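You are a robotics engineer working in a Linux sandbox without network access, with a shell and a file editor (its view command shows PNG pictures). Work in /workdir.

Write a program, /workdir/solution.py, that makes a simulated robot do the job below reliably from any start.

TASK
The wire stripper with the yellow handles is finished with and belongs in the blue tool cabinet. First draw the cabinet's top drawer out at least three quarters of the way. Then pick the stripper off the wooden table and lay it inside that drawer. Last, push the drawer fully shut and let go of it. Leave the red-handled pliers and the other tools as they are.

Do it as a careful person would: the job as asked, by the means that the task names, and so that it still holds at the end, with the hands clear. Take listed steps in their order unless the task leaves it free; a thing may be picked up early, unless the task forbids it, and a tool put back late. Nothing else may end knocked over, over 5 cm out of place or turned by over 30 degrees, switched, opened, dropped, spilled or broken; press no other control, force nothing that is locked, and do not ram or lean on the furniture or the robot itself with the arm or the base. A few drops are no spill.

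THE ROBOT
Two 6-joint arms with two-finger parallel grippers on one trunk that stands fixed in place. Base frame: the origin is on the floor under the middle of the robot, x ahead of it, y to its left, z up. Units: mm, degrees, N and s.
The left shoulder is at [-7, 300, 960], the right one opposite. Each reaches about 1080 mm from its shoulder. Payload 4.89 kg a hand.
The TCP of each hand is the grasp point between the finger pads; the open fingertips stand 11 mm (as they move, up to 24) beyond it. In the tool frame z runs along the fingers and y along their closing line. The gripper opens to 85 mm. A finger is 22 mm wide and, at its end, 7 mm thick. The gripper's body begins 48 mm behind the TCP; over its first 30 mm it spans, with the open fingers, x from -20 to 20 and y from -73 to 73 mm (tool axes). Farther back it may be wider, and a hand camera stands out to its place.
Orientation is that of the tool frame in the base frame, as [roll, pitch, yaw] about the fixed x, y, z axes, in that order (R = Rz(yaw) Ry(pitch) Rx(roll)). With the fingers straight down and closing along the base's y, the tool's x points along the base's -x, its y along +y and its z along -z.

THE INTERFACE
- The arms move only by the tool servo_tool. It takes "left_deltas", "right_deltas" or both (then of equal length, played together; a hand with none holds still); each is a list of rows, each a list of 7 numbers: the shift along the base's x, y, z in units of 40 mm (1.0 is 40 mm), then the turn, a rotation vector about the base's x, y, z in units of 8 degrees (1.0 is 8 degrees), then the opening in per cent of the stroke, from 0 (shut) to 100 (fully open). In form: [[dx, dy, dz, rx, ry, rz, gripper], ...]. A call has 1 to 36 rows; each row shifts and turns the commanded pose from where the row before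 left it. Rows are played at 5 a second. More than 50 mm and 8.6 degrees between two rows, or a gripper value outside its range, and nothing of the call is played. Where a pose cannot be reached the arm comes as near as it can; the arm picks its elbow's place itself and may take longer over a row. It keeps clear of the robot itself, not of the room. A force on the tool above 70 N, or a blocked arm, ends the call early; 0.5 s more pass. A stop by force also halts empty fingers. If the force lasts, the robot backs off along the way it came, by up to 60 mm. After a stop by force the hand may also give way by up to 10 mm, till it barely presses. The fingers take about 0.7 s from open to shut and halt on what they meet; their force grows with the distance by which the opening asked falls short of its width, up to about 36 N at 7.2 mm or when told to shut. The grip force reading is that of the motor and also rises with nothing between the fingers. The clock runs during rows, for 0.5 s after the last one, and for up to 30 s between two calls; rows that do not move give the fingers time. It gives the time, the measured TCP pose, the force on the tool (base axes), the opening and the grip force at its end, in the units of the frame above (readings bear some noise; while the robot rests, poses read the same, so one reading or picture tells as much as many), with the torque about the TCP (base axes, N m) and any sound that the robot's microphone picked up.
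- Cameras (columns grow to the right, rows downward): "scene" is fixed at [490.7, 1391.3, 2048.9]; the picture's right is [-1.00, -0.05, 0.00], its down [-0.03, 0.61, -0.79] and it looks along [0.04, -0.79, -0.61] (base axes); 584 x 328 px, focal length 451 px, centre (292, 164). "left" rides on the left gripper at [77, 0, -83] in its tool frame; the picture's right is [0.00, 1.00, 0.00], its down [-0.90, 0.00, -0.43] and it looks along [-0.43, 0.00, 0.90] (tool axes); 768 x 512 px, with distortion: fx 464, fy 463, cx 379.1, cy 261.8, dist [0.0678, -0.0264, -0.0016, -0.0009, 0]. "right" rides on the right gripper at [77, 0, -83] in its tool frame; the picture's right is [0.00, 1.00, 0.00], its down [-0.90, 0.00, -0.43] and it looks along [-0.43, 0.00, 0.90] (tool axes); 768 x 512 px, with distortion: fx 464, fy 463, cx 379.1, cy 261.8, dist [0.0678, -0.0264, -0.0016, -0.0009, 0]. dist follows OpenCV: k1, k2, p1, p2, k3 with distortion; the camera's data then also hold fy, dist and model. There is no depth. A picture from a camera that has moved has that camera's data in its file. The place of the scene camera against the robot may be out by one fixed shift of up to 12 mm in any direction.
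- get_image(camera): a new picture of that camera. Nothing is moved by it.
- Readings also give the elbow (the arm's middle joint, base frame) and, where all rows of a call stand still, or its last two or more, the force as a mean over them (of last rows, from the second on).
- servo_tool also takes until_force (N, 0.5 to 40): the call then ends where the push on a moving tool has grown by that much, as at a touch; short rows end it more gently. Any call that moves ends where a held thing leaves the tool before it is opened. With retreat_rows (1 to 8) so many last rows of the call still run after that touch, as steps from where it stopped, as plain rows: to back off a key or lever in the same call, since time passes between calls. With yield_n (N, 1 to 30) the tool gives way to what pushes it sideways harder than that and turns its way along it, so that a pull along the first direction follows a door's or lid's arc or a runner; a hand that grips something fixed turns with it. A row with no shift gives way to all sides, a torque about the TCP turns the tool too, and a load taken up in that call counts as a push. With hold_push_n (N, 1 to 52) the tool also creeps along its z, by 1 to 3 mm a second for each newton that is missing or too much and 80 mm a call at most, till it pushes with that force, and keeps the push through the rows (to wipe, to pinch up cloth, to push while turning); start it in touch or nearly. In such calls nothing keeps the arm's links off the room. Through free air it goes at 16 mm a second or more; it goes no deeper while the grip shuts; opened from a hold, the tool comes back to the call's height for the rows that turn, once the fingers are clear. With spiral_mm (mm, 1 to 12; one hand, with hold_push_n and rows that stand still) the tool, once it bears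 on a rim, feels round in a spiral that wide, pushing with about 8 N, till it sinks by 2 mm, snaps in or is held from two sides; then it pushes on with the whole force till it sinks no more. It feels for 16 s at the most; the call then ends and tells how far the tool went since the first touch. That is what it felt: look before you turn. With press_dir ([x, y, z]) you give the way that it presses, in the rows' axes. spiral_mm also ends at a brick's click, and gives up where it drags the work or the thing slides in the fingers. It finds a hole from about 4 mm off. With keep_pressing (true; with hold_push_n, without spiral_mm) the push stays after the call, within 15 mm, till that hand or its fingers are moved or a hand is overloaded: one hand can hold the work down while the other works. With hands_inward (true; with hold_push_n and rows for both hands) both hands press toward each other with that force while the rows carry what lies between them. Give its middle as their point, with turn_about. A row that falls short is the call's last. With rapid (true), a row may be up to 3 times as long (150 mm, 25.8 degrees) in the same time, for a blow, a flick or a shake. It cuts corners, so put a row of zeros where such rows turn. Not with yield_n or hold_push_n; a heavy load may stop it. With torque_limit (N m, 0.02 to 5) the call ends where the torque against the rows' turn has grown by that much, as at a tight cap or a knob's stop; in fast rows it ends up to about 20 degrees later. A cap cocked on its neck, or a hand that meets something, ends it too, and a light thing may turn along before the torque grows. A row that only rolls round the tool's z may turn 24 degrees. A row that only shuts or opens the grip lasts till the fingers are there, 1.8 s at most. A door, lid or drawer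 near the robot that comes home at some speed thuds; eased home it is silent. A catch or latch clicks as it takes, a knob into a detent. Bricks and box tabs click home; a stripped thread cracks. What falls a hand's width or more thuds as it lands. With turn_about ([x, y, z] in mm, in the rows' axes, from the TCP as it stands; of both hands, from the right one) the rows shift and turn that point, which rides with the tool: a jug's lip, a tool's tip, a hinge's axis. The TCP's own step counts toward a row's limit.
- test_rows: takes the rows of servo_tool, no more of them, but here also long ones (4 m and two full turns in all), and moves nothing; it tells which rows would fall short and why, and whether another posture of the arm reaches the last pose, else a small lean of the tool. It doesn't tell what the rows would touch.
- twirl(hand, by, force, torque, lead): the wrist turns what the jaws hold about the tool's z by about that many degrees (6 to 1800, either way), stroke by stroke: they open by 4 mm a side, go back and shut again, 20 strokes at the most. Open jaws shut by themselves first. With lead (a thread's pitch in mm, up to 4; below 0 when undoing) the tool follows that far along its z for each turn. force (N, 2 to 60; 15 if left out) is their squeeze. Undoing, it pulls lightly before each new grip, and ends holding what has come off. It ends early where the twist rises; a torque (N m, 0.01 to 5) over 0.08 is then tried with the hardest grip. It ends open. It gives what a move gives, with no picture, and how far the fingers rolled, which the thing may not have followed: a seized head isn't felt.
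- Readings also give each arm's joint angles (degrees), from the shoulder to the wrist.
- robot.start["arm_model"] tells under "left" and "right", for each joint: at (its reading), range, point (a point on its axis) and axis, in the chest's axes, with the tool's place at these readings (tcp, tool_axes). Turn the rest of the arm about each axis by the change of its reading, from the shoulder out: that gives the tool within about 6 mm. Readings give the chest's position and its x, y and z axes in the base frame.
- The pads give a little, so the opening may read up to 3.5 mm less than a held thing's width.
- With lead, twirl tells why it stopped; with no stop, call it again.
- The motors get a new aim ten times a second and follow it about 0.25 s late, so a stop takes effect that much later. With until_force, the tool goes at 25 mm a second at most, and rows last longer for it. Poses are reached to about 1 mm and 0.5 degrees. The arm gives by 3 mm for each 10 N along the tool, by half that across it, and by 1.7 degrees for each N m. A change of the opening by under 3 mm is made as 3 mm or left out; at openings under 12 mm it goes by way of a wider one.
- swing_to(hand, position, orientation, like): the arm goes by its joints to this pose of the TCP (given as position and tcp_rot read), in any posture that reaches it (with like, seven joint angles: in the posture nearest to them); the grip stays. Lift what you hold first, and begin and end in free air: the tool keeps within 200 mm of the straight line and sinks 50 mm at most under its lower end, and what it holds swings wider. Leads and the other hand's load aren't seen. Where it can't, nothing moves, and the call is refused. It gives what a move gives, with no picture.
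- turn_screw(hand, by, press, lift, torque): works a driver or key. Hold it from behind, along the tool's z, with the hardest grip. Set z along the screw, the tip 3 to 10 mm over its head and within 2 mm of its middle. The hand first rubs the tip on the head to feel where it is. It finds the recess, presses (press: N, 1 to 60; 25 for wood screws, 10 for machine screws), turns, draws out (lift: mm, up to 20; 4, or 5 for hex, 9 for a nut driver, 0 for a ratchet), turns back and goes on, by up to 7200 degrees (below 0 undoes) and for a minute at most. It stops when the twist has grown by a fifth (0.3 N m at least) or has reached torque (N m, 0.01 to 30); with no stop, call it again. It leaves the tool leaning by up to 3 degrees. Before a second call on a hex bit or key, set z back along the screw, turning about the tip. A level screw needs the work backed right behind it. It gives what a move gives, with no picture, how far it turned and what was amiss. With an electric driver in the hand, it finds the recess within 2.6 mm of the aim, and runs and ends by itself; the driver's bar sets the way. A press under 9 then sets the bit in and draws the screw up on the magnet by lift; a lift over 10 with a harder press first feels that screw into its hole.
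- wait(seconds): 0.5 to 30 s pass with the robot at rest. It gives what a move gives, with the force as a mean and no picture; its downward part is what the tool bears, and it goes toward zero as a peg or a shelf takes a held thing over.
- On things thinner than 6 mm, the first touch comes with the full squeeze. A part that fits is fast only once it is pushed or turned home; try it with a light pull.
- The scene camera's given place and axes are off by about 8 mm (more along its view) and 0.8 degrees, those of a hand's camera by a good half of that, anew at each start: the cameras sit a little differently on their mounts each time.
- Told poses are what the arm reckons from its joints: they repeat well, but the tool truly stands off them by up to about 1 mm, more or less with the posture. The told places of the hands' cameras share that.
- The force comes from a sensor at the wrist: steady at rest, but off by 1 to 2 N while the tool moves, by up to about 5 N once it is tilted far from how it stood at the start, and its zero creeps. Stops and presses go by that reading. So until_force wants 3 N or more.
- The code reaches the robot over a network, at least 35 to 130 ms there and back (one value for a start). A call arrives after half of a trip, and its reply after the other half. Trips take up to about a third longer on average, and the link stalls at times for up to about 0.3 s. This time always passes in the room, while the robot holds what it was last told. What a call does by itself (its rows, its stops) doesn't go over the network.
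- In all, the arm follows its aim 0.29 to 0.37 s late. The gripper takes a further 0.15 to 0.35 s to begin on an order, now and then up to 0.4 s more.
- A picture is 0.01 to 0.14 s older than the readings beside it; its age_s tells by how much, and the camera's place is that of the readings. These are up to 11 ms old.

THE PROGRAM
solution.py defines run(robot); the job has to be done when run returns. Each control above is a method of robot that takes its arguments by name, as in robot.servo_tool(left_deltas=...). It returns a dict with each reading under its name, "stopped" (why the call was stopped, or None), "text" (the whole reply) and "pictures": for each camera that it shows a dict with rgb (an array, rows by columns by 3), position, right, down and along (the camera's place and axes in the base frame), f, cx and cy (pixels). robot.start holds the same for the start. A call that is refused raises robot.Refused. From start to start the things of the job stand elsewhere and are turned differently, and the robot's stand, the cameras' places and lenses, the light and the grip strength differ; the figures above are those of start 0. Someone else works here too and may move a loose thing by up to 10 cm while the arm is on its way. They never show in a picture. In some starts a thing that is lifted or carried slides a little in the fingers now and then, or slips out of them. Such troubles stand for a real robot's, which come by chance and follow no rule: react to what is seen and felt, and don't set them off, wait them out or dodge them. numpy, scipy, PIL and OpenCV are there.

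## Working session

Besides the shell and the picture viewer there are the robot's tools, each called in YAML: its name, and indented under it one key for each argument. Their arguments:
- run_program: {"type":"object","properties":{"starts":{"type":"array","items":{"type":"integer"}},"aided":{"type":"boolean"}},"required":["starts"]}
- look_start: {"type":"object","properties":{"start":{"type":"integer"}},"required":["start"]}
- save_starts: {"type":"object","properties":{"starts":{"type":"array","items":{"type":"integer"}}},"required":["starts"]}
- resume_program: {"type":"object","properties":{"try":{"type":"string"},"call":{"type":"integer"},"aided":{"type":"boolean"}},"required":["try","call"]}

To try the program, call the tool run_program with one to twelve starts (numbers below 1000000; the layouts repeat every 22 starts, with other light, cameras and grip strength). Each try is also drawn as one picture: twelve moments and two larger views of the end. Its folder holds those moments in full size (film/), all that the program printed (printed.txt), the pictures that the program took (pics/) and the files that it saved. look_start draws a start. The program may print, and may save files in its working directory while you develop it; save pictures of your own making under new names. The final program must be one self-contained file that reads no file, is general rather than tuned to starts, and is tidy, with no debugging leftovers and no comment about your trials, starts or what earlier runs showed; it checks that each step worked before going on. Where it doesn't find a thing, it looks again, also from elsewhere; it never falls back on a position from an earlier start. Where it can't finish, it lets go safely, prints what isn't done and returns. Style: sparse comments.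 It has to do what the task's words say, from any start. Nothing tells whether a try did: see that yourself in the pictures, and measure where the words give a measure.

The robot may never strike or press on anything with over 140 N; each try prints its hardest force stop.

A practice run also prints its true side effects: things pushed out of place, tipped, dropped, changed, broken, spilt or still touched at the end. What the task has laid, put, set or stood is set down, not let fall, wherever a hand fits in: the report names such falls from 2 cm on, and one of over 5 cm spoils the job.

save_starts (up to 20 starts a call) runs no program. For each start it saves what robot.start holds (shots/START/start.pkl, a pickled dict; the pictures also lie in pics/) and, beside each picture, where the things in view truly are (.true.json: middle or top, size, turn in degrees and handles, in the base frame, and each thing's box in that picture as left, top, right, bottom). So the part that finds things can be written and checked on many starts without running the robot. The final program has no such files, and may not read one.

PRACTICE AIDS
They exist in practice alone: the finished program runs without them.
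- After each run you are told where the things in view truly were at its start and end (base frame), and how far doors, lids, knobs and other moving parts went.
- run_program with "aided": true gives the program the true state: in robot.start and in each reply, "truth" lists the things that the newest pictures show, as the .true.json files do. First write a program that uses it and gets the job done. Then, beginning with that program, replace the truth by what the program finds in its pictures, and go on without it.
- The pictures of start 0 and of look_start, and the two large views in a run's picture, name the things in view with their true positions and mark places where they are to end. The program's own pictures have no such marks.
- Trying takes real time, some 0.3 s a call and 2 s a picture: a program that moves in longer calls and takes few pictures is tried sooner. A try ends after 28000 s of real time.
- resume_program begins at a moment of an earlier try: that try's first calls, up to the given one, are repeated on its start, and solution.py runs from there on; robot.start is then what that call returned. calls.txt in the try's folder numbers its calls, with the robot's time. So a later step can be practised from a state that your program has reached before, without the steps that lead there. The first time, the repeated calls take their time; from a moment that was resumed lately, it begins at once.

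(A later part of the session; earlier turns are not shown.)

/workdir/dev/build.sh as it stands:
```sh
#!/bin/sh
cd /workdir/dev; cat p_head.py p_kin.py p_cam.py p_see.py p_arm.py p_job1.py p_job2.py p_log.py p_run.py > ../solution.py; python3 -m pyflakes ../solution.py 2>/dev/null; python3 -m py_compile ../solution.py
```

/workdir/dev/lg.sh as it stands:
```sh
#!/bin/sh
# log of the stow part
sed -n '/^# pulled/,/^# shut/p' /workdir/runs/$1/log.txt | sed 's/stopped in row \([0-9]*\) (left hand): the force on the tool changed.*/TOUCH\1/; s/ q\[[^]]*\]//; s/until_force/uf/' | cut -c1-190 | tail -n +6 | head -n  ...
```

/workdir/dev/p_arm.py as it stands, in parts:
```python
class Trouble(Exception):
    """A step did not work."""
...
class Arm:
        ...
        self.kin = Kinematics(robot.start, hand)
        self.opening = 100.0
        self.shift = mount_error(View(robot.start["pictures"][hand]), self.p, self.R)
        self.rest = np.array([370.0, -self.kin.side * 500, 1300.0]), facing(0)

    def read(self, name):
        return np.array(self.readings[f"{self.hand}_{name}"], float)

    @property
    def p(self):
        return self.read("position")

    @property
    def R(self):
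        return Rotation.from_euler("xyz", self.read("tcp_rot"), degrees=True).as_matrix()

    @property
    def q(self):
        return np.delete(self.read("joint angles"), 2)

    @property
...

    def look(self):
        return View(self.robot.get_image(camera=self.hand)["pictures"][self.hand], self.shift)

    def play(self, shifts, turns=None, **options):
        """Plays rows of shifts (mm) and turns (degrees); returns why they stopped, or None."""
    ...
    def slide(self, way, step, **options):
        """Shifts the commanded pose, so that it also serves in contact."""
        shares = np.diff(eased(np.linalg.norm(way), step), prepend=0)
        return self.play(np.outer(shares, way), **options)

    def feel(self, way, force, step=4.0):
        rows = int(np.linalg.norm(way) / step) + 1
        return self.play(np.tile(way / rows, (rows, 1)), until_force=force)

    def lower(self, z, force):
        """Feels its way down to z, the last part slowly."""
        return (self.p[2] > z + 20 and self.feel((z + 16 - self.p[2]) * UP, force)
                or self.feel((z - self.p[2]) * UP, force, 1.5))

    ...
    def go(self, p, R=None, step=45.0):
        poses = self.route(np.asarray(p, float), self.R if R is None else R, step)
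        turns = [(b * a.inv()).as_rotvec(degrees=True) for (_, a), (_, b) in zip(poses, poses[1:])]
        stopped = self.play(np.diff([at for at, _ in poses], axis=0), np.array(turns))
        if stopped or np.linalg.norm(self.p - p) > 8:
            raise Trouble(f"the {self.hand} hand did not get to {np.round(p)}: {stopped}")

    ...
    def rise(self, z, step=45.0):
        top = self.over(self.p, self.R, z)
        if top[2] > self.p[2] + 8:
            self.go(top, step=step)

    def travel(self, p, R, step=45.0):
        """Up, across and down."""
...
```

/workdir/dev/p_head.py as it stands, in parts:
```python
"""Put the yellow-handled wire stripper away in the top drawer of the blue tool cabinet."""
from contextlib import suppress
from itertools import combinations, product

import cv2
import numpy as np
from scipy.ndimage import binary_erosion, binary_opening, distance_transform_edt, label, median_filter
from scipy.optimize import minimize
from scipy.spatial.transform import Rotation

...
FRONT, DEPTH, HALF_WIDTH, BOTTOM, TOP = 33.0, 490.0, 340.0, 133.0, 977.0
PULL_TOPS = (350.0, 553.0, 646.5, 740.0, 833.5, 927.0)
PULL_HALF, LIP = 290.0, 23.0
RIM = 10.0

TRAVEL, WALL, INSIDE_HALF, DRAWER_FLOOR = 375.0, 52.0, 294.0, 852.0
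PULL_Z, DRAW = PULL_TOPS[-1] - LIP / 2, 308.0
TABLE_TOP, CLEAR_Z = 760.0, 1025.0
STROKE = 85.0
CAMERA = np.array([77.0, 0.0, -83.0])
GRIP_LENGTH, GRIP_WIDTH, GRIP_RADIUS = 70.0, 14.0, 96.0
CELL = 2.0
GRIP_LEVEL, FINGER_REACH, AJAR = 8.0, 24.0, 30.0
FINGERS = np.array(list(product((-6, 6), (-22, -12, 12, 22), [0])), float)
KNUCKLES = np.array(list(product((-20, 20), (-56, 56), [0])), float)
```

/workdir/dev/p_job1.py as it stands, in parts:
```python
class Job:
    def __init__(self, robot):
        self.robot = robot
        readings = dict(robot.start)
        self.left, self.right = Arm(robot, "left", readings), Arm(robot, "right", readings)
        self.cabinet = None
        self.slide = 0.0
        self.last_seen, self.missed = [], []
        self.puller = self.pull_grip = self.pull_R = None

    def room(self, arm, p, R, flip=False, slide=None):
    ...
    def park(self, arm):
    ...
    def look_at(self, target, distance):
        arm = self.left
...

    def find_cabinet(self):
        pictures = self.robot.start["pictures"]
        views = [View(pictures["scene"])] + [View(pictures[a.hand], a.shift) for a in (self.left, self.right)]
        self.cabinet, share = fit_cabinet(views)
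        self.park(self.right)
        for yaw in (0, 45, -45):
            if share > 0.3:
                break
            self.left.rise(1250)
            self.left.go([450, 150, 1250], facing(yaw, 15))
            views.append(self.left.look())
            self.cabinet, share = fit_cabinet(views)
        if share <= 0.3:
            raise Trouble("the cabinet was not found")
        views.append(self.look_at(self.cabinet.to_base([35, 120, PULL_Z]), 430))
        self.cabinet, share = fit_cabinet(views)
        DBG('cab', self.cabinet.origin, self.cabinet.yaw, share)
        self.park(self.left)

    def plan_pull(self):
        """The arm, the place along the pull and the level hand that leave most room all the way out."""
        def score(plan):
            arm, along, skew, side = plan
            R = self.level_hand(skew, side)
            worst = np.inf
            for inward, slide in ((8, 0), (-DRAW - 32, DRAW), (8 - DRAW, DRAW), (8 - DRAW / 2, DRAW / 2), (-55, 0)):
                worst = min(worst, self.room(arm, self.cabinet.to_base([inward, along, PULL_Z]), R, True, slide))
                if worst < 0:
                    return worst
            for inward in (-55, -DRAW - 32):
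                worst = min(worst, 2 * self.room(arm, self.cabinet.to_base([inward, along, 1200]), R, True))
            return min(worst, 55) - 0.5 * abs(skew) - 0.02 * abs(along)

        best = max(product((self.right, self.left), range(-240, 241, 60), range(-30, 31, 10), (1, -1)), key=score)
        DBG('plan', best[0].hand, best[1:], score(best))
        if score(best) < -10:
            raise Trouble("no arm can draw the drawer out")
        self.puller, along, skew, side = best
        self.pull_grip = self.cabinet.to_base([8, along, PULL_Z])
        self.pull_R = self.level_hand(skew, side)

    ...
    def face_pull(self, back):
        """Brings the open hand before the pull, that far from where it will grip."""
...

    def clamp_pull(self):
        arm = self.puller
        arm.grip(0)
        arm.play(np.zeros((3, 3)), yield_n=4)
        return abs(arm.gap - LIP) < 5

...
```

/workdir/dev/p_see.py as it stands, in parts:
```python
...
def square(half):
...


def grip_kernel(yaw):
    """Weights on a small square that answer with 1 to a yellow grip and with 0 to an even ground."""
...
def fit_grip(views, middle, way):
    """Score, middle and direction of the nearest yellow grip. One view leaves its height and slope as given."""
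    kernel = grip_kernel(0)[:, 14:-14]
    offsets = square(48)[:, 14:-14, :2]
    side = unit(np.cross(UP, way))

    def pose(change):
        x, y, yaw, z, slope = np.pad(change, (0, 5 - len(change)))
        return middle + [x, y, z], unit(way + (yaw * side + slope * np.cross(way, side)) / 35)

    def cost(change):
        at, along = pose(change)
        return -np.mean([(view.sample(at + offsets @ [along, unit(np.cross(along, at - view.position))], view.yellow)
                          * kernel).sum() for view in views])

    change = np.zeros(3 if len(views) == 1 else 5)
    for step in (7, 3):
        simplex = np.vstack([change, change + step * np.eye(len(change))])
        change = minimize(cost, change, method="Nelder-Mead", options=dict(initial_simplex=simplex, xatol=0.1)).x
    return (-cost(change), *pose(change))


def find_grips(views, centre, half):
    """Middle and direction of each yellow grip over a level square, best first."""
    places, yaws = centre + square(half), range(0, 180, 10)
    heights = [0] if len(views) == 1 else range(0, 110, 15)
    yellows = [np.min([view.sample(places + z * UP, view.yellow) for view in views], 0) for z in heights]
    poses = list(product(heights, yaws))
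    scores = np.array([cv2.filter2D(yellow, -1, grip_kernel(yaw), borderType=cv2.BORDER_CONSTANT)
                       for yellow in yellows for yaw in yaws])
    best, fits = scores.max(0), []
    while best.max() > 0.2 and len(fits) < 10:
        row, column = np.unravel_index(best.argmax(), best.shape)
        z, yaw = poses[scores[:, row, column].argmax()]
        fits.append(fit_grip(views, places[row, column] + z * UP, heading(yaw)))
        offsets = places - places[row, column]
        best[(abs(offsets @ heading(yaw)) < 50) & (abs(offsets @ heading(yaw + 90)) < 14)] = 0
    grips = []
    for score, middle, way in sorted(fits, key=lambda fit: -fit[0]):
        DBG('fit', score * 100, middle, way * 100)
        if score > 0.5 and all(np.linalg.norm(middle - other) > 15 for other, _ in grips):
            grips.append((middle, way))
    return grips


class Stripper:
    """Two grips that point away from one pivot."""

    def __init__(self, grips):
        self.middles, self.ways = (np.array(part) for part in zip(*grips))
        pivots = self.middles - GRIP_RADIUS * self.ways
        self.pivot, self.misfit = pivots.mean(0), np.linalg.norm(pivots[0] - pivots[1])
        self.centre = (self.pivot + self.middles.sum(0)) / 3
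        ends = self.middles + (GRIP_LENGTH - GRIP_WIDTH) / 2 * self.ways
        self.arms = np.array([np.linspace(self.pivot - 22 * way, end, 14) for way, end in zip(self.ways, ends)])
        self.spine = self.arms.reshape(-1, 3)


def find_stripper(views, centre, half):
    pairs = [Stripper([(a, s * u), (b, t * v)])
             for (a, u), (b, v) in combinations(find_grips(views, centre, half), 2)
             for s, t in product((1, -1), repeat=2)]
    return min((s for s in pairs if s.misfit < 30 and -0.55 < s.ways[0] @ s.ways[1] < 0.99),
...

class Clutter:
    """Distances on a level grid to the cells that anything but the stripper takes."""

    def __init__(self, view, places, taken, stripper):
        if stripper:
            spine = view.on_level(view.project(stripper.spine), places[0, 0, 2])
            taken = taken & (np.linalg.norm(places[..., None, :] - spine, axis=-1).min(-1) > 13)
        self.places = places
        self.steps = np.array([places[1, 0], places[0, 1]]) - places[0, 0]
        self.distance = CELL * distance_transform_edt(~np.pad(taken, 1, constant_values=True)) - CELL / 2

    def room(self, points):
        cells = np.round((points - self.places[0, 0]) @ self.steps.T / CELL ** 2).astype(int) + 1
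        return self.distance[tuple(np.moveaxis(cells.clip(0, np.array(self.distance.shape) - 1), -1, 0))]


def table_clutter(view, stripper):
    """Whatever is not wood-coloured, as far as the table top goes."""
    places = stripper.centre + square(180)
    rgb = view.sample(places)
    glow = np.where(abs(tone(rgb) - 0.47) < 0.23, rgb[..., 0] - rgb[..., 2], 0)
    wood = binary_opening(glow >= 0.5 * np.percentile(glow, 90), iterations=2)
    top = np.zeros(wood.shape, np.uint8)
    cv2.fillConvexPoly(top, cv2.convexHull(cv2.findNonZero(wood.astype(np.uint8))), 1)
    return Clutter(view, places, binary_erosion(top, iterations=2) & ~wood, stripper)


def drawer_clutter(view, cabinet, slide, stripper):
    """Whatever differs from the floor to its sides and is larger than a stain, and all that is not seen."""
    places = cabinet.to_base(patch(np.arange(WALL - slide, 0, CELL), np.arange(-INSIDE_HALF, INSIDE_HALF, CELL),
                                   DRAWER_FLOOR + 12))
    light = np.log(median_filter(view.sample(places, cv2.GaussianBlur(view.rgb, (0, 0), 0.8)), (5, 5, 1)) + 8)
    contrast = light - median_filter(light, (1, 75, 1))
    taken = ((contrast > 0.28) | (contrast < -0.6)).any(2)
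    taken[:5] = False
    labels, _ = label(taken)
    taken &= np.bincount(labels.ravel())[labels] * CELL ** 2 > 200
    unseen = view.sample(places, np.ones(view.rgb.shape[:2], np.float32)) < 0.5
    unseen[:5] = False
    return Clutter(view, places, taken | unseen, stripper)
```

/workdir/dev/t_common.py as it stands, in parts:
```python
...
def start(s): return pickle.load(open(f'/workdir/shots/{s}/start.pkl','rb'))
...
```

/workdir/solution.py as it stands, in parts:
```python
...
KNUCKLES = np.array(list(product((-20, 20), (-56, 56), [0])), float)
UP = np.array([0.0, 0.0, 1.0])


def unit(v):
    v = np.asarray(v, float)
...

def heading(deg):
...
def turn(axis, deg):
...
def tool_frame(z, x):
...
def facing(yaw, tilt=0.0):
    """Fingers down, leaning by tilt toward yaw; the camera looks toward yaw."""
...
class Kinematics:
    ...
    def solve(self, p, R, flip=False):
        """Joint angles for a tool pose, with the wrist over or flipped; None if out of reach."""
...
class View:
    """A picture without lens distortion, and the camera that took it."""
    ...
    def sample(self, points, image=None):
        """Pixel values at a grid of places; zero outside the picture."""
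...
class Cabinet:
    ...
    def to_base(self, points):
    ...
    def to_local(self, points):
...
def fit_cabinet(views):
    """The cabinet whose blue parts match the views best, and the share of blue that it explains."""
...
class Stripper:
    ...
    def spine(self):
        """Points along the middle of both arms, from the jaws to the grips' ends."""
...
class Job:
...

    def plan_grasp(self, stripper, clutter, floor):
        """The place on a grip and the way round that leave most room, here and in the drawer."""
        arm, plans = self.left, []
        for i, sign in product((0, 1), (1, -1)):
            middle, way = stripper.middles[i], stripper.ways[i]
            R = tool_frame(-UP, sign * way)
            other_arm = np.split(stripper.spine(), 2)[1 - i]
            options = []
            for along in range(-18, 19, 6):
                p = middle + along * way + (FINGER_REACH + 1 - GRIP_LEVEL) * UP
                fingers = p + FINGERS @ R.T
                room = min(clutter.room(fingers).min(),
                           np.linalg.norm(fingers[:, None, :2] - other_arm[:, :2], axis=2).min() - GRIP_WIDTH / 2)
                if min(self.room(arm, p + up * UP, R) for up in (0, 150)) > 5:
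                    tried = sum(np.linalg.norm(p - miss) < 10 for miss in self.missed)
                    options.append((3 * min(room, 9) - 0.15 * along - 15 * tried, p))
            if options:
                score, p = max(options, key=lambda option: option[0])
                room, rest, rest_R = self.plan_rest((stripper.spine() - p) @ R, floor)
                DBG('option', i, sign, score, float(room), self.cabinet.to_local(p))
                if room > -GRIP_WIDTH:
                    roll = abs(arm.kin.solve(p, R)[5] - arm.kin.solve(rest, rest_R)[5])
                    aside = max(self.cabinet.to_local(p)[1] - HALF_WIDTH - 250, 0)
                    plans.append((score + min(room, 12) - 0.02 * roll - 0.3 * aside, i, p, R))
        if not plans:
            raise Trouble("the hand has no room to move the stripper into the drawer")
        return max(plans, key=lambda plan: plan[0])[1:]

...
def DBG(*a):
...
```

```bash
cd /workdir/dev; cp p_job1.py p_job1.old; cp p_job2.py p_job2.old
python3 - <<'EOF'
import re
s=open('p_see.py').read()
a=s.index('def find_grips'); b=s.index('class Clutter')
s=s[:a]+'''def find_grips(views, centre, half):
    """The yellow grips over a level square, best first."""
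    places, yaws = centre + square(half), range(0, 180, 10)
    heights = [0] if len(views) == 1 else range(0, 110, 15)
    yellows = [np.median([view.sample(places + z * UP, view.yellow) for view in views], 0) for z in heights]
    poses = list(product(heights, yaws))
    scores = np.array([cv2.filter2D(yellow, -1, grip_kernel(yaw), borderType=cv2.BORDER_CONSTANT)
                       for yellow in yellows for yaw in yaws])
    best, fits = scores.max(0), []
    while best.max() > 0.2 and len(fits) < 8:
        row, column = np.unravel_index(best.argmax(), best.shape)
        z, yaw = poses[scores[:, row, column].argmax()]
        fits.append(fit_grip(views, places[row, column] + z * UP, heading(yaw)))
        offsets = places - places[row, column]
        best[(abs(offsets @ heading(yaw)) < 50) & (abs(offsets @ heading(yaw + 90)) < 14)] = 0
    grips = []
    for grip in sorted(fits, key=lambda fit: -fit.score):
        DBG('fit', grip.score * 100, grip.middle, grip.way * 100)
        if grip.score > 0.5 and all(np.linalg.norm((grip.middle - other.middle)[:2]) > 18 for other in grips):
            grips.append(grip)
    return grips


class Stripper:
    """Two grips that point away from one pivot."""

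    def __init__(self, middles, ways):
        self.middles, self.ways = np.array(middles), np.array(ways)
        pivots = self.middles - GRIP_RADIUS * self.ways
        self.pivot, self.misfit = pivots.mean(0), np.linalg.norm(pivots[0] - pivots[1])
        self.centre = (self.pivot + self.middles.sum(0)) / 3
        ends = self.middles + (GRIP_LENGTH - GRIP_WIDTH) / 2 * self.ways
        self.arms = np.array([np.linspace(self.pivot - 22 * way, end, 14) for way, end in zip(self.ways, ends)])
        self.spine = self.arms.reshape(-1, 3)

    def levelled(self, i, swing):
        """As it would lie flat about grip i, with the loose hinge swung on by some degrees."""
        way = unit(self.ways[i] * [1, 1, 0])
        angle = np.copysign(np.degrees(np.arccos(self.ways[0] @ self.ways[1])), np.cross(way, self.ways[1 - i])[2])
        ways = np.array([way, turn(UP, angle + swing) @ way])
        return Stripper(self.middles[i] + GRIP_RADIUS * (ways - way), ways)


def find_stripper(views, centre, half):
    pairs = []
    for a, b in combinations(find_grips(views, centre, half), 2):
        stripper = min((Stripper([a.middle, b.middle], [s * a.way, t * b.way]) for s in (1, -1) for t in (1, -1)),
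                       key=lambda option: option.misfit)
        if stripper.misfit < 30 and -0.8 < stripper.ways[0] @ stripper.ways[1] < 0.985:
            pairs.append((a.score + b.score - stripper.misfit / 100, stripper))
    return max(pairs, key=lambda pair: pair[0])[1] if pairs else None


'''+s[b:]
s=s.replace('''    """Score, middle and direction of the nearest yellow grip. One view leaves its height and slope as given."""''','''    """The nearest yellow grip. One view leaves its height and slope as given."""''')
s=s.replace("return (-cost(change), *pose(change))","return Grip(-cost(change), *pose(change))")
s=s.replace('''def __init__(self, view, places, taken, stripper):
        if stripper:''','''def __init__(self, view, places, ground, taken, stripper):
        if stripper:''').replace("        self.places = places\n","        self.places, self.ground = places, ground\n")
s=s.replace("Clutter(view, places, binary_erosion","Clutter(view, places, TABLE_TOP, binary_erosion").replace("Clutter(view, places, taken | unseen","Clutter(view, places, DRAWER_FLOOR, taken | unseen")
s=s.replace("    places = stripper.centre + square(180)\n","    places = np.array([*stripper.centre[:2], TABLE_TOP + GRIP_LEVEL]) + square(180)\n")
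open('p_see.py','w').write(s)
s=open('p_head.py').read()
s=s.replace("from contextlib","from collections import namedtuple\nfrom contextlib").replace("UP = np.array([0.0, 0.0, 1.0])\n","UP = np.array([0.0, 0.0, 1.0])\n\nGrip = namedtuple(\"Grip\", \"score middle way\")\n")
open('p_head.py','w').write(s)

s=open('p_job1.py').read()
s=s.replace('''        self.cabinet = None
        self.slide = 0.0
        self.last_seen, self.missed = [], []
        self.puller = self.pull_grip = self.pull_R = None
''','''        self.cabinet, self.cabinet_views = None, []
        self.puller = self.pull_grip = self.pull_R = None
        self.slide = 0.0
        self.stowed = False
        self.last_seen, self.missed = [], []
''')
a=s.index('    def find_cabinet'); b=s.index('    def plan_pull')
s=s[:a]+'''    def inspect(self, target, distance):
        """Views of a place from above it and from either side of that."""
        views = [self.look_at(target, distance)]
        arm, p, R = self.left, self.left.p, self.left.R
        for leftward in (55, -55):
            places = [p + self.cabinet.axes @ [inward, leftward, 0] for inward in (-50, 50)]
            aside = max(places, key=lambda at: min(self.room(arm, at, R), 25))
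            if self.room(arm, aside, R) > 10:
                with suppress(OutOfReach):
                    arm.go(aside, R)
                    views.append(arm.look())
        return views

    def find_cabinet(self):
        pictures, views = self.robot.start["pictures"], self.cabinet_views
        views += [View(pictures["scene"])] + [View(pictures[a.hand], a.shift) for a in (self.left, self.right)]
        self.cabinet, share = fit_cabinet(views)
        self.park(self.right)
        for yaw in (0, 45, -45):
            if share > 0.3:
                break
            self.left.rise(1250)
            self.left.go([450, 150, 1250], facing(yaw, 15))
            views.append(self.left.look())
            self.cabinet, share = fit_cabinet(views)
        if share <= 0.3:
            raise Trouble("the cabinet was not found")

    def survey_cabinet(self, leftward):
        with suppress(OutOfReach):
            self.cabinet_views.append(self.look_at(self.cabinet.to_base([35, leftward, PULL_Z]), 430))
        self.cabinet, share = fit_cabinet(self.cabinet_views)
        DBG('cab', self.cabinet.origin, self.cabinet.yaw, share)
        self.park(self.left)

'''+s[b:]
a=s.index('    def clamp_pull')
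s=s[:a]+'''    def touch_front(self):
        """Feels for the shut drawer's front, with a finger above and one below the pull."""
        arm, inward = self.puller, self.cabinet.inward
        self.face_pull(60)
        met = arm.feel(85 * inward, 5)
        reach = max((arm.p + arm.R @ [x, 0, 20] - self.cabinet.origin) @ inward for x in (-9, 9))
        DBG('touch', reach - FRONT)
        if not met or abs(reach - FRONT) > 18:
            raise Trouble("the drawer's front is not where it was seen")
        self.cabinet.origin += (reach - FRONT) * inward
        arm.slide(-6 * inward, 6)

    def return_to_pull(self):
        self.face_pull(40)
        self.puller.go(self.pull_grip - self.slide * self.cabinet.inward, self.pull_R, step=12)

    def clamp_pull(self):
        self.puller.grip(0)
        self.puller.play(np.zeros((3, 3)), yield_n=4)
        self.check_pull()

    def check_pull(self):
        if abs(self.puller.gap - LIP) > 5:
            raise Trouble("the fingers do not hold the pull")

    def measure_slide(self):
        self.slide = float((self.pull_grip - self.puller.p) @ self.cabinet.inward)
        self.check_pull()

    def leave_pull(self):
        arm = self.puller
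        arm.grip(55)
        with suppress(OutOfReach):
            arm.go(arm.p - 40 * self.cabinet.inward, step=20)
        self.park(arm)

    def draw(self):
        arm, inward = self.puller, self.cabinet.inward
        if self.slide:
            self.return_to_pull()
        else:
            self.touch_front()
        self.clamp_pull()
        self.pull_grip = arm.p + self.slide * inward
        if not arm.slide(-25 * inward, 4, yield_n=6):
            arm.slide((self.slide + 25 - DRAW) * inward, 16, yield_n=6)
        self.measure_slide()
        DBG('pulled', self.slide)
        if self.slide < 0.78 * TRAVEL:
            raise Trouble(f"the drawer came out by only {self.slide:.0f} mm")
        # The runners tell the cabinet's heading better than the pictures do.
        way, grip = self.pull_grip - arm.p, self.cabinet.to_local(self.pull_grip)
        self.cabinet = Cabinet(0, 0, np.degrees(np.arctan2(way[1], way[0])))
        self.cabinet.origin = self.pull_grip - self.cabinet.to_base(grip)

    def push(self):
        arm, inward = self.puller, self.cabinet.inward
        self.return_to_pull()
        self.clamp_pull()
        if self.slide < 30 or not arm.slide((self.slide - 25) * inward, 16, yield_n=6, until_force=25):
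            arm.feel(45 * inward, 28, 2.5)
        self.measure_slide()
        DBG('shut', self.slide)
        if self.slide > 3:
            raise Trouble(f"the drawer stands out by {self.slide:.0f} mm")

    def work_drawer(self, action):
        """Tells whether the action worked; either way the hand ends clear of the pull."""
        try:
            action()
        except Trouble as trouble:
            print(f"Setback: {trouble}.")
            return False
        finally:
            self.leave_pull()
        return True

    def open_drawer(self):
        for leftward in (120, -40, 240):
            if not self.slide:
                self.survey_cabinet(leftward)
                self.plan_pull()
            if self.work_drawer(self.draw):
                return
        raise Trouble("the drawer could not be drawn out")

    def shut_drawer(self):
        return self.work_drawer(self.push) or self.work_drawer(self.push)
'''
open('p_job1.py','w').write(s)
EOF
cat > p_job2.py <<'EOF'

    def room_in_drawer(self, points):
        local = self.cabinet.to_local(points)
        return np.minimum(local[..., 0] - (WALL - self.slide), INSIDE_HALF - abs(local[..., 1]))

    def lies_in_drawer(self, stripper):
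        return self.room_in_drawer(stripper.spine).min() > 0 and stripper.spine[:, 2].max() < DRAWER_FLOOR + 55

    def drawer_place(self, leftward=150):
        return self.cabinet.to_base([168 - self.slide, leftward, DRAWER_FLOOR + GRIP_LEVEL])

    def search_drawer(self, leftward=150):
        target = self.drawer_place(leftward)
        views = self.inspect(target, 350)
        stripper = find_stripper(views, target, 300)
        if stripper and stripper.centre[2] < DRAWER_FLOOR - 15:
            stripper = None
        return stripper, drawer_clutter(views[0], self.cabinet, self.slide, stripper)

    def table_places(self):
        """Where to look: where the stripper last lay, where the room's camera sees a grip, then all round."""
        yield from self.last_seen[-1:]
        ahead = np.array([500, 300, TABLE_TOP + GRIP_LEVEL])
        scene = View(self.robot.get_image(camera="scene")["pictures"]["scene"])
        yield from [grip.middle for grip in find_grips([scene], ahead, 600)[:2]]
        for inward, leftward in product((-80, 120, -250), (HALF_WIDTH + 220, HALF_WIDTH + 420)):
            yield self.cabinet.to_base([inward, leftward, ahead[2]])

    def search_table(self):
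        for target in self.table_places():
            with suppress(OutOfReach):
                view = self.look_at(target, 540)
                stripper = find_stripper([view], target, 400)
                centres = [stripper.centre] if stripper else [grip.middle for grip in find_grips([view], target, 400)]
                for centre in centres[:2]:
                    views = self.inspect(centre, 380)
                    stripper = find_stripper(views, centre, 260)
                    if stripper:
                        self.last_seen.append(np.array([*stripper.centre[:2], target[2]]))
                        return stripper, table_clutter(views[0], stripper)
        return None, None

    def plan_rest(self, shapes, floor):
        """Room and hand pose at which a held stripper lies freest on the drawer's floor."""
        arm = self.left
        spots = floor.places[::2, ::2].reshape(-1, 3)
        spots = spots[(floor.room(spots) > 15) & (self.cabinet.to_local(spots)[:, 0] < -90)]
        spots[:, 2] = DRAWER_FLOOR + FINGER_REACH + 1
        for miss in self.missed:
            spots = spots[np.linalg.norm(spots - miss, axis=1) > 40]
        far = np.linalg.norm(spots - arm.kin.base, axis=1)
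        outline, rim = np.vstack([shapes[0], FINGERS]), np.vstack([*shapes[1:, -1], KNUCKLES])
        poses = []
        for yaw in range(0, 360, 5):
            R = facing(self.cabinet.yaw + yaw)
            room = np.minimum(floor.room(spots[:, None] + outline @ R.T).min(1) - GRIP_WIDTH / 2,
                              self.room_in_drawer(spots[:, None] + rim @ R.T).min(1))
            scores = np.minimum(room, 20) - 0.05 * far
            poses += [(scores[i], room[i], spots[i], R) for i in np.argsort(-scores)[:8]]
        for _, room, p, R in sorted(poses, key=lambda pose: -pose[0]):
            if room > -GRIP_WIDTH and min(self.room(arm, at, R) for at in (p, np.array([*p[:2], CLEAR_Z]))) > 12:
                return room, p, R
        return None

    def room_to_grasp(self, p, R, other_arm, clutter):
        fingers = p + FINGERS @ R.T
        room = min(clutter.room(fingers).min(),
                   np.linalg.norm(fingers[:, None, :2] - other_arm[:, :2], axis=2).min() - GRIP_WIDTH / 2)
        if clutter.ground == DRAWER_FLOOR:
            return room if self.room(self.left, p, R, walls=False) > 5 else -np.inf
        return room

    def plan_grasp(self, stripper, clutter, floor):
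        """The place on a grip and the way round that leave most room, here and in the drawer."""
        arm, plans = self.left, []
        for i, sign in product((0, 1), (1, -1)):
            middle, way = stripper.middles[i], stripper.ways[i]
            R = tool_frame(-UP, sign * way)
            options = []
            for along in range(-18, 19, 6):
                p = middle + along * way
                p[2] = max(p[2] - 9, clutter.ground + 1) + FINGER_REACH
                fingers = p + FINGERS @ R.T
                room = min(clutter.room(fingers).min(),
                           np.linalg.norm((fingers[:, None] - stripper.arms[1 - i])[..., :2], axis=2).min() - 7)
                knuckles = p + KNUCKLES @ R.T
                walled_in = clutter is floor and p[2] < PULL_TOPS[-1] - 10 and self.room_in_drawer(knuckles).min() < -4
                if not walled_in and min(self.room(arm, p + up * UP, R) for up in (0, 150)) > 5:
                    tried = sum(np.linalg.norm(p - miss) < 10 for miss in self.missed)
                    options.append((3 * min(room, 9) - 0.15 * along - 15 * tried, p))
            if not options or abs(way[2]) > 0.8:
                continue
            score, p = max(options, key=lambda option: option[0])
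            shapes = (np.array([stripper.levelled(i, swing).spine for swing in (0, -12, 12)]) - p) @ R
            rest = self.plan_rest(shapes, floor)
            DBG('option', i, sign, score, rest and float(rest[0]), self.cabinet.to_local(p))
            if rest:
                roll = abs(arm.kin.solve(p, R)[5] - arm.kin.solve(*rest[1:])[5])
                aside = max(self.cabinet.to_local(p)[1] - HALF_WIDTH - 250, 0)
                raised = max(middle[2] - stripper.middles[1 - i, 2] - 8, 0)
                plans.append((score + min(rest[0], 12) - 0.02 * roll - 0.3 * aside - raised,
                              Grasp(p, R, middle, way, shapes)))
        return max(plans, key=lambda plan: plan[0])[1] if plans else None

    def pick(self, grasp):
        """Looks once more from close above, then shuts the fingers on the grip."""
        arm = self.left
        p, R = grasp.p, grasp.R
        arm.opening = 100 * AJAR / STROKE
        arm.travel(p + 110 * UP, R)
        arm.go(p + 55 * UP, R, 15)
        seen = fit_grip([arm.look()], grasp.middle, grasp.way)
        shift = seen.middle - grasp.middle
        angle = np.degrees(np.arcsin(np.cross(grasp.way, seen.way)[2]))
        DBG('hover', seen.score * 100, shift @ R, angle)
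        if seen.score < 0.5 or np.linalg.norm(shift) > 10 or abs(angle) > 8:
            raise Trouble("the stripper is not where it was seen")
        p, R = p + shift, turn(UP, angle) @ R
        arm.go(p + 55 * UP, R, 15)
        arm.slide((2.5 if arm.lower(p[2] - 7, 4) else 6) * UP, 3)
        arm.grip(0)
        DBG('gripped', arm.p - p, arm.gap)
        if abs(arm.gap - GRIP_WIDTH + 1.5) > 3.5:
            self.missed.append(p)
            raise Trouble("the fingers did not close on the grip alone")

    def lay(self, grasp, floor):
        """Carries the stripper over and lowers it, elsewhere if it meets something on the way down."""
        arm = self.left
        for _ in range(3):
            rest = self.plan_rest(grasp.shapes, floor)
            if not rest:
                break
            _, p, R = rest
            over = np.array([*p[:2], CLEAR_Z])
            arm.go(arm.p + 40 * UP, step=8)
            arm.rise(CLEAR_Z, 20)
            # The hinge swings when the hand rolls fast, so the roll is made slowly, over the drawer.
            with suppress(OutOfReach):
                arm.travel(over, arm.R, 30)
            arm.travel(over, R, 15)
            arm.go(p + 95 * UP, R, 20)
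            arm.lower(p[2] - 8, 8)
            DBG('down', arm.p - p, self.cabinet.to_local(p), arm.gap)
            if not arm.holding:
                raise Trouble("the stripper slipped out")
            if arm.p[2] < p[2] + 18:
                return
            self.missed.append(p)
        raise Trouble("the stripper found no free place in the drawer")

    def move_stripper(self, grasp, floor):
        """Tells whether the stripper was set down in the drawer; if not and still held, it is put back."""
        arm, picked, laid = self.left, None, False
        try:
            self.pick(grasp)
            picked = arm.p, arm.R
            self.lay(grasp, floor)
            laid = True
        except Trouble as trouble:
            print(f"Setback: {trouble}.")
            if picked and arm.holding:
                arm.travel(picked[0] + 60 * UP, picked[1], 15)
                arm.lower(picked[0][2] - 3, 8)
        arm.grip(max(AJAR, arm.gap + 8) if arm.holding else AJAR)
        arm.rise(arm.p[2] + 50, 12)
        return laid

    def stow(self):
        stripper, laid = None, False
        if self.last_seen:
            stripper, floor = self.search_drawer()
        else:
            floor = drawer_clutter(self.look_at(self.drawer_place(), 350), self.cabinet, self.slide, None)
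        for _ in range(6):
            clutter = floor
            if not stripper:
                stripper, clutter = self.search_table()
            if not stripper:
                stripper, clutter = stripper, floor = self.search_drawer(-40)
            if not stripper:
                raise Trouble("the stripper was not found")
            grasp = None if laid and self.lies_in_drawer(stripper) else self.plan_grasp(stripper, clutter, floor)
            if grasp:
                laid = self.move_stripper(grasp, floor)
                stripper, floor = self.search_drawer()
                if stripper:
                    DBG('in drawer', self.room_in_drawer(stripper.spine).min(), floor.room(stripper.spine).min(), stripper.misfit, stripper.spine[:, 2].max() - DRAWER_FLOOR)
            if not grasp or laid and stripper and self.lies_in_drawer(stripper):
                break
        if not (stripper and self.lies_in_drawer(stripper)):
            raise Trouble("the stripper could not be brought into the drawer")
        self.park(self.left)
EOF
cat > p_run.py <<'EOF'


def run(robot):
    job = Job(robot)
    steps = ["drawing the drawer out", "laying the stripper in it", "shutting the drawer"]
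    done = 0
    try:
        job.find_cabinet()
        for _ in range(2):
            job.open_drawer()
            done = 1
            job.stow()
            done = 2
            if job.shut_drawer():
                print("Done: the stripper lies in the top drawer, which is shut.")
                return
        raise Trouble("the drawer does not go fully in")
    except (Trouble, robot.Refused) as trouble:
        print(f"Not done: {', '.join(steps[done:])} ({trouble}).")
        with suppress(Trouble, robot.Refused):
            job.park(job.left)
EOF
python3 - <<'EOF'
s=open('/workdir/dev/p_job2.py').read()
a=s.index('    def room_to_grasp'); b=s.index('    def plan_grasp')
s=s[:a]+s[b:]
open('/workdir/dev/p_job2.py','w').write(s)
s=open('/workdir/dev/p_head.py').read()
s=s.replace('''"score middle way")\n''','''"score middle way")\nGrasp = namedtuple("Grasp", "p R middle way shapes")\n''')
open('/workdir/dev/p_head.py','w').write(s)
s=open('/workdir/dev/p_arm.py').read()
s=s.replace('''    def look(self):''','''    @property
    def holding(self):
        return self.opening == 0 and self.gap > 5

    def look(self):''')
open('/workdir/dev/p_arm.py','w').write(s)
EOF
./build.sh; wc ../solution.py
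```

```text
 1016  5564 47698 ../solution.py
```

run_program:
  starts: [23,32]

```text
start 23: the program crashed; ended at 59 s after 21 calls; force stops 0; side effects: none; picture: runs/015_start23/film.png
truly, at the start (base frame, mm): top tool cabinet drawer middle [901.0, -320.0, 872.0], slid to 0.0 (shut 0.0, open 375.0); wire stripper middle [640.0, 215.0, 766.0], turned -165.0 degrees
truly, at the end (base frame, mm): top tool cabinet drawer middle [594.0, -320.0, 872.0], slid to 307.5 (shut 0.0, open 375.0); wire stripper middle [640.0, 215.0, 766.0], turned -165.0 degrees; top tool cabinet drawer inside top [683.0, -320.0, 852.0], turned -90.0 degrees; nut driver middle [634.0, -276.0, 867.0], turned 7.0 degrees; cross screwdriver middle [684.0, -100.0, 867.0], turned 0.0 degrees; flat screwdriver middle [717.0, -188.0, 867.0], turned -6.0 degrees; spanner middle [723.0, -364.0, 856.0], turned -2.0 degrees; extension bar middle [675.0, -452.0, 861.0], turned -5.0 degrees; socket middle [657.0, -540.0, 866.0], turned 7.0 degrees
truly, parts that move: top tool cabinet drawer slides from 0 (shut) to 375 (open) mm: 0 at the start, 0 to 307.5 on the way, 307.5 at the end; medium claw finger turns from 26 (shut) to -9 (open) degrees: 0 at the start, 0 to 0 on the way, 0 at the end; short claw finger turns from 26 (shut) to -9 (open) degrees: 0 at the start, 0 to 0 on the way, 0 at the end; stripper handle turns from 7 (shut) to 105 (open) degrees: 90 at the start, 90 to 90 on the way, 90 at the end; second tool cabinet drawer slides from 0 (shut) to 375 (open) mm: 0 at the start, 0 to 0 on the way, 0 at the end; third tool cabinet drawer slides from 0 (shut) to 375 (open) mm: 0 at the start, 0 to 0 on the way, 0 at the end; fourth tool cabinet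 drawer slides from 0 (shut) to 375 (open) mm: 0 at the start, 0 to 0 on the way, 0 at the end
Traceback (most recent call last):
  File "solution.py", line 1007, in run
    job.stow()
    ~~~~~~~~^^
  File "solution.py", line 971, in stow
    stripper, clutter = self.search_table()
                        ~~~~~~~~~~~~~~~~~^^
  File "solution.py", line 831, in search_table
    for target in self.table_places():
                  ~~~~~~~~~~~~~~~~~^^
  File "solution.py", line 826, in table_places
    yield from [grip.middle for grip in find_grips([scene], ahead, 600)[:2]]
                                        ~~~~~~~~~~^^^^^^^^^^^^^^^^^^^^^
  File "solution.py", line 370, in find_grips
    fits.append(fit_grip(views, places[row, column] + z * UP, heading(yaw)))
                ~~~~~~~~^^^^^^^^^^^^^^^^^^^^^^^^^^^^^^^^^^^^^^^^^^^^^^^^^^^
  File "solution.py", line 355, in fit_grip
    return Grip(-cost(change), *pose(change))
           ^^^^
NameError: name 'Grip' is not defined

start 32: the program crashed; ended at 58 s after 21 calls; force stops 0; side effects: none; picture: runs/015_start32/film.png
truly, at the start (base frame, mm): top tool cabinet drawer middle [1001.0, -270.0, 872.0], slid to 0.0 (shut 0.0, open 375.0); wire stripper middle [792.0, 253.0, 766.0], turned -17.0 degrees
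truly, at the end (base frame, mm): top tool cabinet drawer middle [694.0, -270.0, 872.0], slid to 307.1 (shut 0.0, open 375.0); wire stripper middle [792.0, 253.0, 766.0], turned -17.0 degrees; top tool cabinet drawer inside top [784.0, -270.0, 852.0], turned -90.0 degrees; nut driver middle [734.0, -226.0, 867.0], turned 7.0 degrees; cross screwdriver middle [784.0, -50.0, 867.0], turned 0.0 degrees; flat screwdriver middle [818.0, -138.0, 867.0], turned -6.0 degrees; spanner middle [824.0, -314.0, 856.0], turned -2.0 degrees; extension bar middle [775.0, -402.0, 861.0], turned -5.0 degrees
truly, parts that move: top tool cabinet drawer slides from 0 (shut) to 375 (open) mm: 0 at the start, 0 to 307.1 on the way, 307.1 at the end; second tool cabinet drawer slides from 0 (shut) to 375 (open) mm: 0 at the start, 0 to 0 on the way, 0 at the end; third tool cabinet drawer slides from 0 (shut) to 375 (open) mm: 0 at the start, 0 to 0 on the way, 0 at the end; fourth tool cabinet drawer slides from 0 (shut) to 375 (open) mm: 0 at the start, 0 to 0 on the way, 0 at the end
Traceback (most recent call last):
  File "solution.py", line 1007, in run
    job.stow()
    ~~~~~~~~^^
  File "solution.py", line 971, in stow
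    stripper, clutter = self.search_table()
                        ~~~~~~~~~~~~~~~~~^^
  File "solution.py", line 831, in search_table
    for target in self.table_places():
                  ~~~~~~~~~~~~~~~~~^^
  File "solution.py", line 826, in table_places
    yield from [grip.middle for grip in find_grips([scene], ahead, 600)[:2]]
                                        ~~~~~~~~~~^^^^^^^^^^^^^^^^^^^^^
  File "solution.py", line 370, in find_grips
    fits.append(fit_grip(views, places[row, column] + z * UP, heading(yaw)))
                ~~~~~~~~^^^^^^^^^^^^^^^^^^^^^^^^^^^^^^^^^^^^^^^^^^^^^^^^^^^
  File "solution.py", line 355, in fit_grip
    return Grip(-cost(change), *pose(change))
           ^^^^
NameError: name 'Grip' is not defined
```

```bash
cd /workdir/dev; tail -c 200 p_head.py | od -c | tail -4; cat >> p_head.py <<'EOF'

Grip = namedtuple("Grip", "score middle way")
Grasp = namedtuple("Grasp", "p R middle way shapes")
EOF
grep -n "Grip\b\|Grasp\b\|namedtuple\|^UP" p_head.py p_kin.py; head -8 p_kin.py; sed -i 's/-0.8 < stripper.ways/-0.55 < stripper.ways/' p_see.py
cat > names.py <<'EOF'
import ast,builtins,sys,re
src=open('/workdir/solution.py').read(); t=ast.parse(src)
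defined=set(dir(builtins)); used=set(); attrs=set(); attrdef=set()
for n in ast.walk(t):
    if isinstance(n,ast.Name): (used if isinstance(n.ctx,ast.Load) else defined).add(n.id)
    elif isinstance(n,(ast.FunctionDef,ast.ClassDef)): defined.add(n.name); attrdef.add(n.name)
    elif isinstance(n,ast.arg): defined.add(n.arg)
    elif isinstance(n,ast.alias): defined.add((n.asname or n.name).split('.')[0])
    elif isinstance(n,ast.ExceptHandler) and n.name: defined.add(n.name)
    elif isinstance(n,ast.Attribute): (attrs if isinstance(n.ctx,ast.Load) else attrdef).add(n.attr)
print('undefined',used-defined,'unused',(defined|attrdef)-used-attrs-set(dir(builtins))-{'_','run','__init__'})
print('long',[i+1 for i,l in enumerate(src.split('\n')) if len(l)>120])
EOF
sed -i 's/python3 -m pyflakes ..\/solution.py 2>\/dev\/null/python3 names.py/' build.sh; ./build.sh
```

```text
0000240   u   c   t   (   (   -   2   0   ,       2   0   )   ,       (
0000260   -   5   6   ,       5   6   )   ,       [   0   ]   )   )   ,
0000300       f   l   o   a   t   )  \n
0000310
p_head.py:2:from collections import namedtuple
p_head.py:29:Grip = namedtuple("Grip", "score middle way")
p_head.py:30:Grasp = namedtuple("Grasp", "p R middle way shapes")
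p_kin.py:1:UP = np.array([0.0, 0.0, 1.0])
UP = np.array([0.0, 0.0, 1.0])


def unit(v):
    v = np.asarray(v, float)
    return v / np.linalg.norm(v)


undefined set() unused {'stowed'}
long [984, 994, 995]
```

```bash
cd /workdir/dev; sed -i '1d' p_kin.py; sed -i 's/^KNUCKLES = .*/&\nUP = np.array([0.0, 0.0, 1.0])/' p_head.py; sed -i '/self.stowed = False/d' p_job1.py; ./build.sh
```

```text
undefined set() unused set()
long [983, 993, 994]
```

run_program:
  starts: [23,32]

```text
start 23: the program ran to its end; ended at 155 s after 76 calls; force stops 0; side effects: stripper on the floor; stripper was dropped, not set down; picture: runs/016_start23/film.png
truly, at the start (base frame, mm): top tool cabinet drawer middle [901.0, -320.0, 872.0], slid to 0.0 (shut 0.0, open 375.0); wire stripper middle [640.0, 215.0, 766.0], turned -165.0 degrees
truly, at the end (base frame, mm): top tool cabinet drawer middle [593.0, -320.0, 872.0], slid to 307.7 (shut 0.0, open 375.0); wire stripper middle [598.0, 171.0, 6.0], turned -150.0 degrees; top tool cabinet drawer inside top [683.0, -320.0, 852.0], turned -90.0 degrees; medium claw finger middle [538.0, 563.0, 1069.0], turned to 0.0 degrees (shut 26.0, open -9.0); short claw finger middle [676.0, 520.0, 1074.0], turned to 0.0 degrees (shut 26.0, open -9.0)
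truly, parts that move: top tool cabinet drawer slides from 0 (shut) to 375 (open) mm: 0 at the start, 0 to 307.7 on the way, 307.7 at the end; medium claw finger turns from 26 (shut) to -9 (open) degrees: 0 at the start, 0 to 0 on the way, 0 at the end; short claw finger turns from 26 (shut) to -9 (open) degrees: 0 at the start, 0 to 0 on the way, 0 at the end; stripper handle turns from 7 (shut) to 105 (open) degrees: 90 at the start, 88.6 to 90 on the way, 88.6 at the end; second tool cabinet drawer slides from 0 (shut) to 375 (open) mm: 0 at the start, 0 to 0 on the way, 0 at the end; third tool cabinet drawer slides from 0 (shut) to 375 (open) mm: 0 at the start, 0 to 0 on the way, 0 at the end; fourth tool cabinet drawer slides from 0 (shut) to 375 (open) mm: 0 at the start, 0 to 0 on the way, 0 at the end; pliers handle turns from 0 (shut) to 48 (open) degrees: 34 at the start, 34 to 34 on the way, 34 at the end
Setback: the left hand did not get to [ 715.  150. 1025.]: stopped in row 4 (left hand): the held thing left the tool; the commanded pose is now the measured one.
Not done: laying the stripper in it, shutting the drawer (the stripper was not found).

start 32: the program ran to its end; ended at 173 s after 68 calls; force stops 0; side effects: none; picture: runs/016_start32/film.png
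truly, at the start (base frame, mm): top tool cabinet drawer middle [1001.0, -270.0, 872.0], slid to 0.0 (shut 0.0, open 375.0); wire stripper middle [792.0, 253.0, 766.0], turned -17.0 degrees
truly, at the end (base frame, mm): top tool cabinet drawer middle [1001.0, -270.0, 872.0], slid to -0.0 (shut 0.0, open 375.0); wire stripper middle [962.0, -147.0, 858.0], turned -35.0 degrees
truly, parts that move: top tool cabinet drawer slides from 0 (shut) to 375 (open) mm: 0 at the start, 0 to 307.5 on the way, -0 at the end; second tool cabinet drawer slides from 0 (shut) to 375 (open) mm: 0 at the start, 0 to 0 on the way, 0 at the end; third tool cabinet drawer slides from 0 (shut) to 375 (open) mm: 0 at the start, 0 to 0 on the way, 0 at the end; fourth tool cabinet drawer slides from 0 (shut) to 375 (open) mm: 0 at the start, 0 to 0 on the way, 0 at the end; short claw finger turns from 26 (shut) to -9 (open) degrees: 0 at the start, 0 to 0 on the way, 0 at the end; stripper handle turns from 7 (shut) to 105 (open) degrees: 85.9 at the start, 54.6 to 87.4 on the way, 54.6 at the end; claw hub slides from -16 (shut) to 5 (open) mm: -0 at the start, -0 to -0 on the way, -0 at the end; pliers handle turns from 0 (shut) to 48 (open) degrees: 34 at the start, 34 to 34 on the way, 34 at the end
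Done: the stripper lies in the top drawer, which is shut.
```

```bash
cd /workdir/dev; ./lg.sh 016_start23 0 | cut -c1-170 | head -70
```

```text
t57.4 l [562.7, -173.4, 1161.3] [180.0, 0.0, -179.8] F[0.7, -0.2, 0.9] g85.2  
t59.0 l [564.5, -172.0, 1110.0] [-179.9, 0.0, -179.8] F[1.2, -1.1, 0.0] g85.2  
# fit 91.8 [730.  129.1 768. ] [-37.2  92.8   0. ]
# fit 91.8 [730.1 129.  768. ] [-37.4  92.7   0. ]
# fit 90.0 [606.5 202.1 768. ] [99.  14.2  0. ]
# fit 62.4 [ 630.6 -306.4  768. ] [  1.5 100.    0. ]
# fit 62.4 [ 630.8 -305.3  768. ] [  2.5 100.    0. ]
# fit 62.3 [ 630.8 -306.1  768. ] [ 3.6 99.9  0. ]
# fit 42.2 [ 722.3 -313.9  768. ] [22.  97.5  0. ]
t62.4 l [637.6, 129.0, 1198.1] [179.8, 0.0, 179.7] F[0.5, -0.9, 1.0] g85.2  
# fit 97.1 [719.8 131.9 768. ] [-34.2  94.    0. ]
# fit 97.1 [719.9 131.9 768. ] [-34.  94.   0.]
# fit 94.2 [597.1 206.6 768. ] [99.1 13.7  0. ]
# fit 41.0 [ 739.5 -275.9  768. ] [-46.4  88.6   0. ]
# fit 41.0 [ 731.3 -261.8  768. ] [-49.3  87.    0. ]
# fit 34.3 [ 739.9 -258.2  768. ] [43.8 89.9  0. ]
# fit 34.3 [ 730.4 -278.   768. ] [44.7 89.5  0. ]
# fit 22.1 [ 614.5 -238.5  768. ] [-94.6  32.6   0. ]
t64.6 l [627.5, 185.9, 1097.5] [180.0, 0.0, 180.0] F[0.4, -0.6, 1.2] g85.2  
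t66.2 l [626.1, 186.4, 1046.0] [179.9, 0.0, 180.0] F[0.3, -0.7, 1.1] g85.2  
t68.0 l [576.0, 241.7, 1045.7] [180.0, 0.1, 180.0] F[1.4, 0.3, 0.4] g85.2  
t69.8 l [575.9, 131.1, 1046.4] [179.9, 0.0, 180.0] F[0.7, -0.3, 1.5] g85.2  
# fit 98.3 [720.7 131.7 765.8] [-37.2  92.5   8.1]
# fit 98.3 [720.7 131.8 765.7] [-37.1  92.5   8.1]
# fit 98.2 [720.7 131.7 765.7] [-37.1  92.5   8. ]
# fit 98.2 [720.7 131.8 765.8] [-37.1  92.6   7.8]
# fit 98.2 [720.5 131.8 766.1] [-37.2  92.5   8.3]
# fit 96.1 [716.6 132.7 774. ] [-37.7  91.6  13.8]
# fit 95.8 [598. 207. 767.] [99.  13.5 -2.9]
# fit 95.8 [597.9 207.  767.2] [99.  13.6 -3.2]
# option 0 1 29.7 15.4 [-22.2 471.1 785. ]
# option 0 -1 29.7 15.4 [-22.2 471.1 785. ]
# option 1 1 29.7 13.3 [-120.4  532.3  785. ]
# option 1 -1 29.7 13.3 [-120.4  532.3  785. ]
t76.7 l [714.3, 147.9, 1024.2] [-179.8, 0.0, -67.8] F[0.6, -0.3, 0.6] g29.9  
t78.6 l [714.7, 148.8, 895.5] [-179.9, 0.1, -68.3] F[0.9, -0.3, 1.0] g29.9  
t80.7 l [713.8, 148.4, 839.8] [179.8, -0.2, -67.9] F[1.0, 0.2, 0.5] g29.9  
# hover 91.8 [-1.7 -1.2  0. ] -3.7
t82.3 l [714.9, 150.4, 840.0] [179.9, -0.2, -72.0] F[0.6, -0.1, 0.8] g29.9  
t85.4 l [714.8, 150.2, 794.5] [179.8, -0.2, -72.0] F[0.8, -0.5, 1.4] g29.9 {'uf': 4} 
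t88.0 l [714.8, 149.9, 784.1] [179.9, -0.2, -71.9] F[0.2, 0.2, 1.7] g29.9 {'uf': 4} TOUCH10
t89.3 l [714.8, 150.1, 786.3] [179.9, -0.2, -72.0] F[1.3, 0.0, 0.6] g29.9  
t91.2 l [714.8, 150.1, 786.3] [179.9, -0.2, -71.9] F[0.8, 0.2, 0.7] g13.9  
# gripped [ 0.3 -0.3  1.3] 13.9
t93.9 l [714.7, 149.9, 826.7] [179.9, -0.2, -72.0] F[0.5, 0.4, -0.5] g13.9  
t95.2 l [714.9, 151.0, 864.9] [179.9, -0.2, -72.0] F[1.1, -0.2, 1.4] g0.0  stopped in row 4 (left hand): the held thing left the tool; the commanded pose is now the measu
t97.3 l [714.9, 150.9, 865.2] [179.9, -0.2, -71.9] F[1.3, -0.4, 0.5] g29.9  
t99.5 l [714.5, 150.9, 915.5] [179.9, -0.2, -71.9] F[-0.1, -1.0, 0.3] g29.9  
t101.2 l [714.4, 150.7, 1024.0] [179.9, -0.2, -71.9] F[0.6, -0.7, -0.3] g29.9  
t105.7 l [564.1, -172.7, 1109.4] [-179.9, 0.0, 179.8] F[0.4, 0.7, 0.7] g29.9  
t107.5 l [514.3, -117.1, 1109.6] [-179.9, 0.1, 179.8] F[1.2, 0.0, 1.1] g29.9  
t109.3 l [513.9, -228.2, 1108.9] [-180.0, 0.0, 179.8] F[-0.5, -0.1, 0.7] g29.9  
# fit 76.2 [ 606.2 -172.5  902.3] [ 50.4  26.5 -82.2]
# fit 73.8 [ 607.5 -183.5  901.3] [-51.7  25.5  81.7]
# fit 68.8 [ 615.8 -176.4  879.3] [ 36.2  43.9 -82.2]
# fit 68.7 [ 614.7 -177.   881.4] [ 31.2  42.8 -84.8]
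# fit 64.6 [ 619.2 -178.8  870.5] [-24.9  47.1  84.6]
# fit 64.1 [ 612.4 -177.8  887.5] [-35.   52.9  77.3]
# fit 58.9 [ 705.3 -186.1  869.6] [ 59.5  28.4 -75.2]
# fit 54.2 [ 699.8 -189.1  877.5] [-55.7   6.7  82.8]
t114.4 l [577.0, 186.8, 1197.7] [-180.0, 0.0, -179.7] F[1.5, -0.8, 0.2] g29.9  
# fit 61.5 [ 630.4 -306.5  768. ] [ -0.5 100.    0. ]
# fit 61.5 [ 630.3 -304.4  768. ] [ -1.5 100.    0. ]
# fit 61.4 [ 630.4 -304.5  768. ] [  0. 100.   0.]
# fit 61.3 [ 630.6 -306.   768. ] [   3. -100.    0.]
t118.4 l [474.9, -250.2, 1174.6] [179.8, 9.8, 159.9] F[0.5, 0.6, 0.4] g29.9  
# fit 39.8 [ 685.8 -157.3  768. ] [75.1 66.   0. ]
# fit 37.0 [ 797.  -182.7  768. ] [-64.2  76.7   0. ]
# fit 37.0 [ 789.2 -173.6  768. ] [-66.1  75.    0. ]
# fit 37.0 [ 799.4 -185.6  768. ] [-62.2  78.3   0. ]
```

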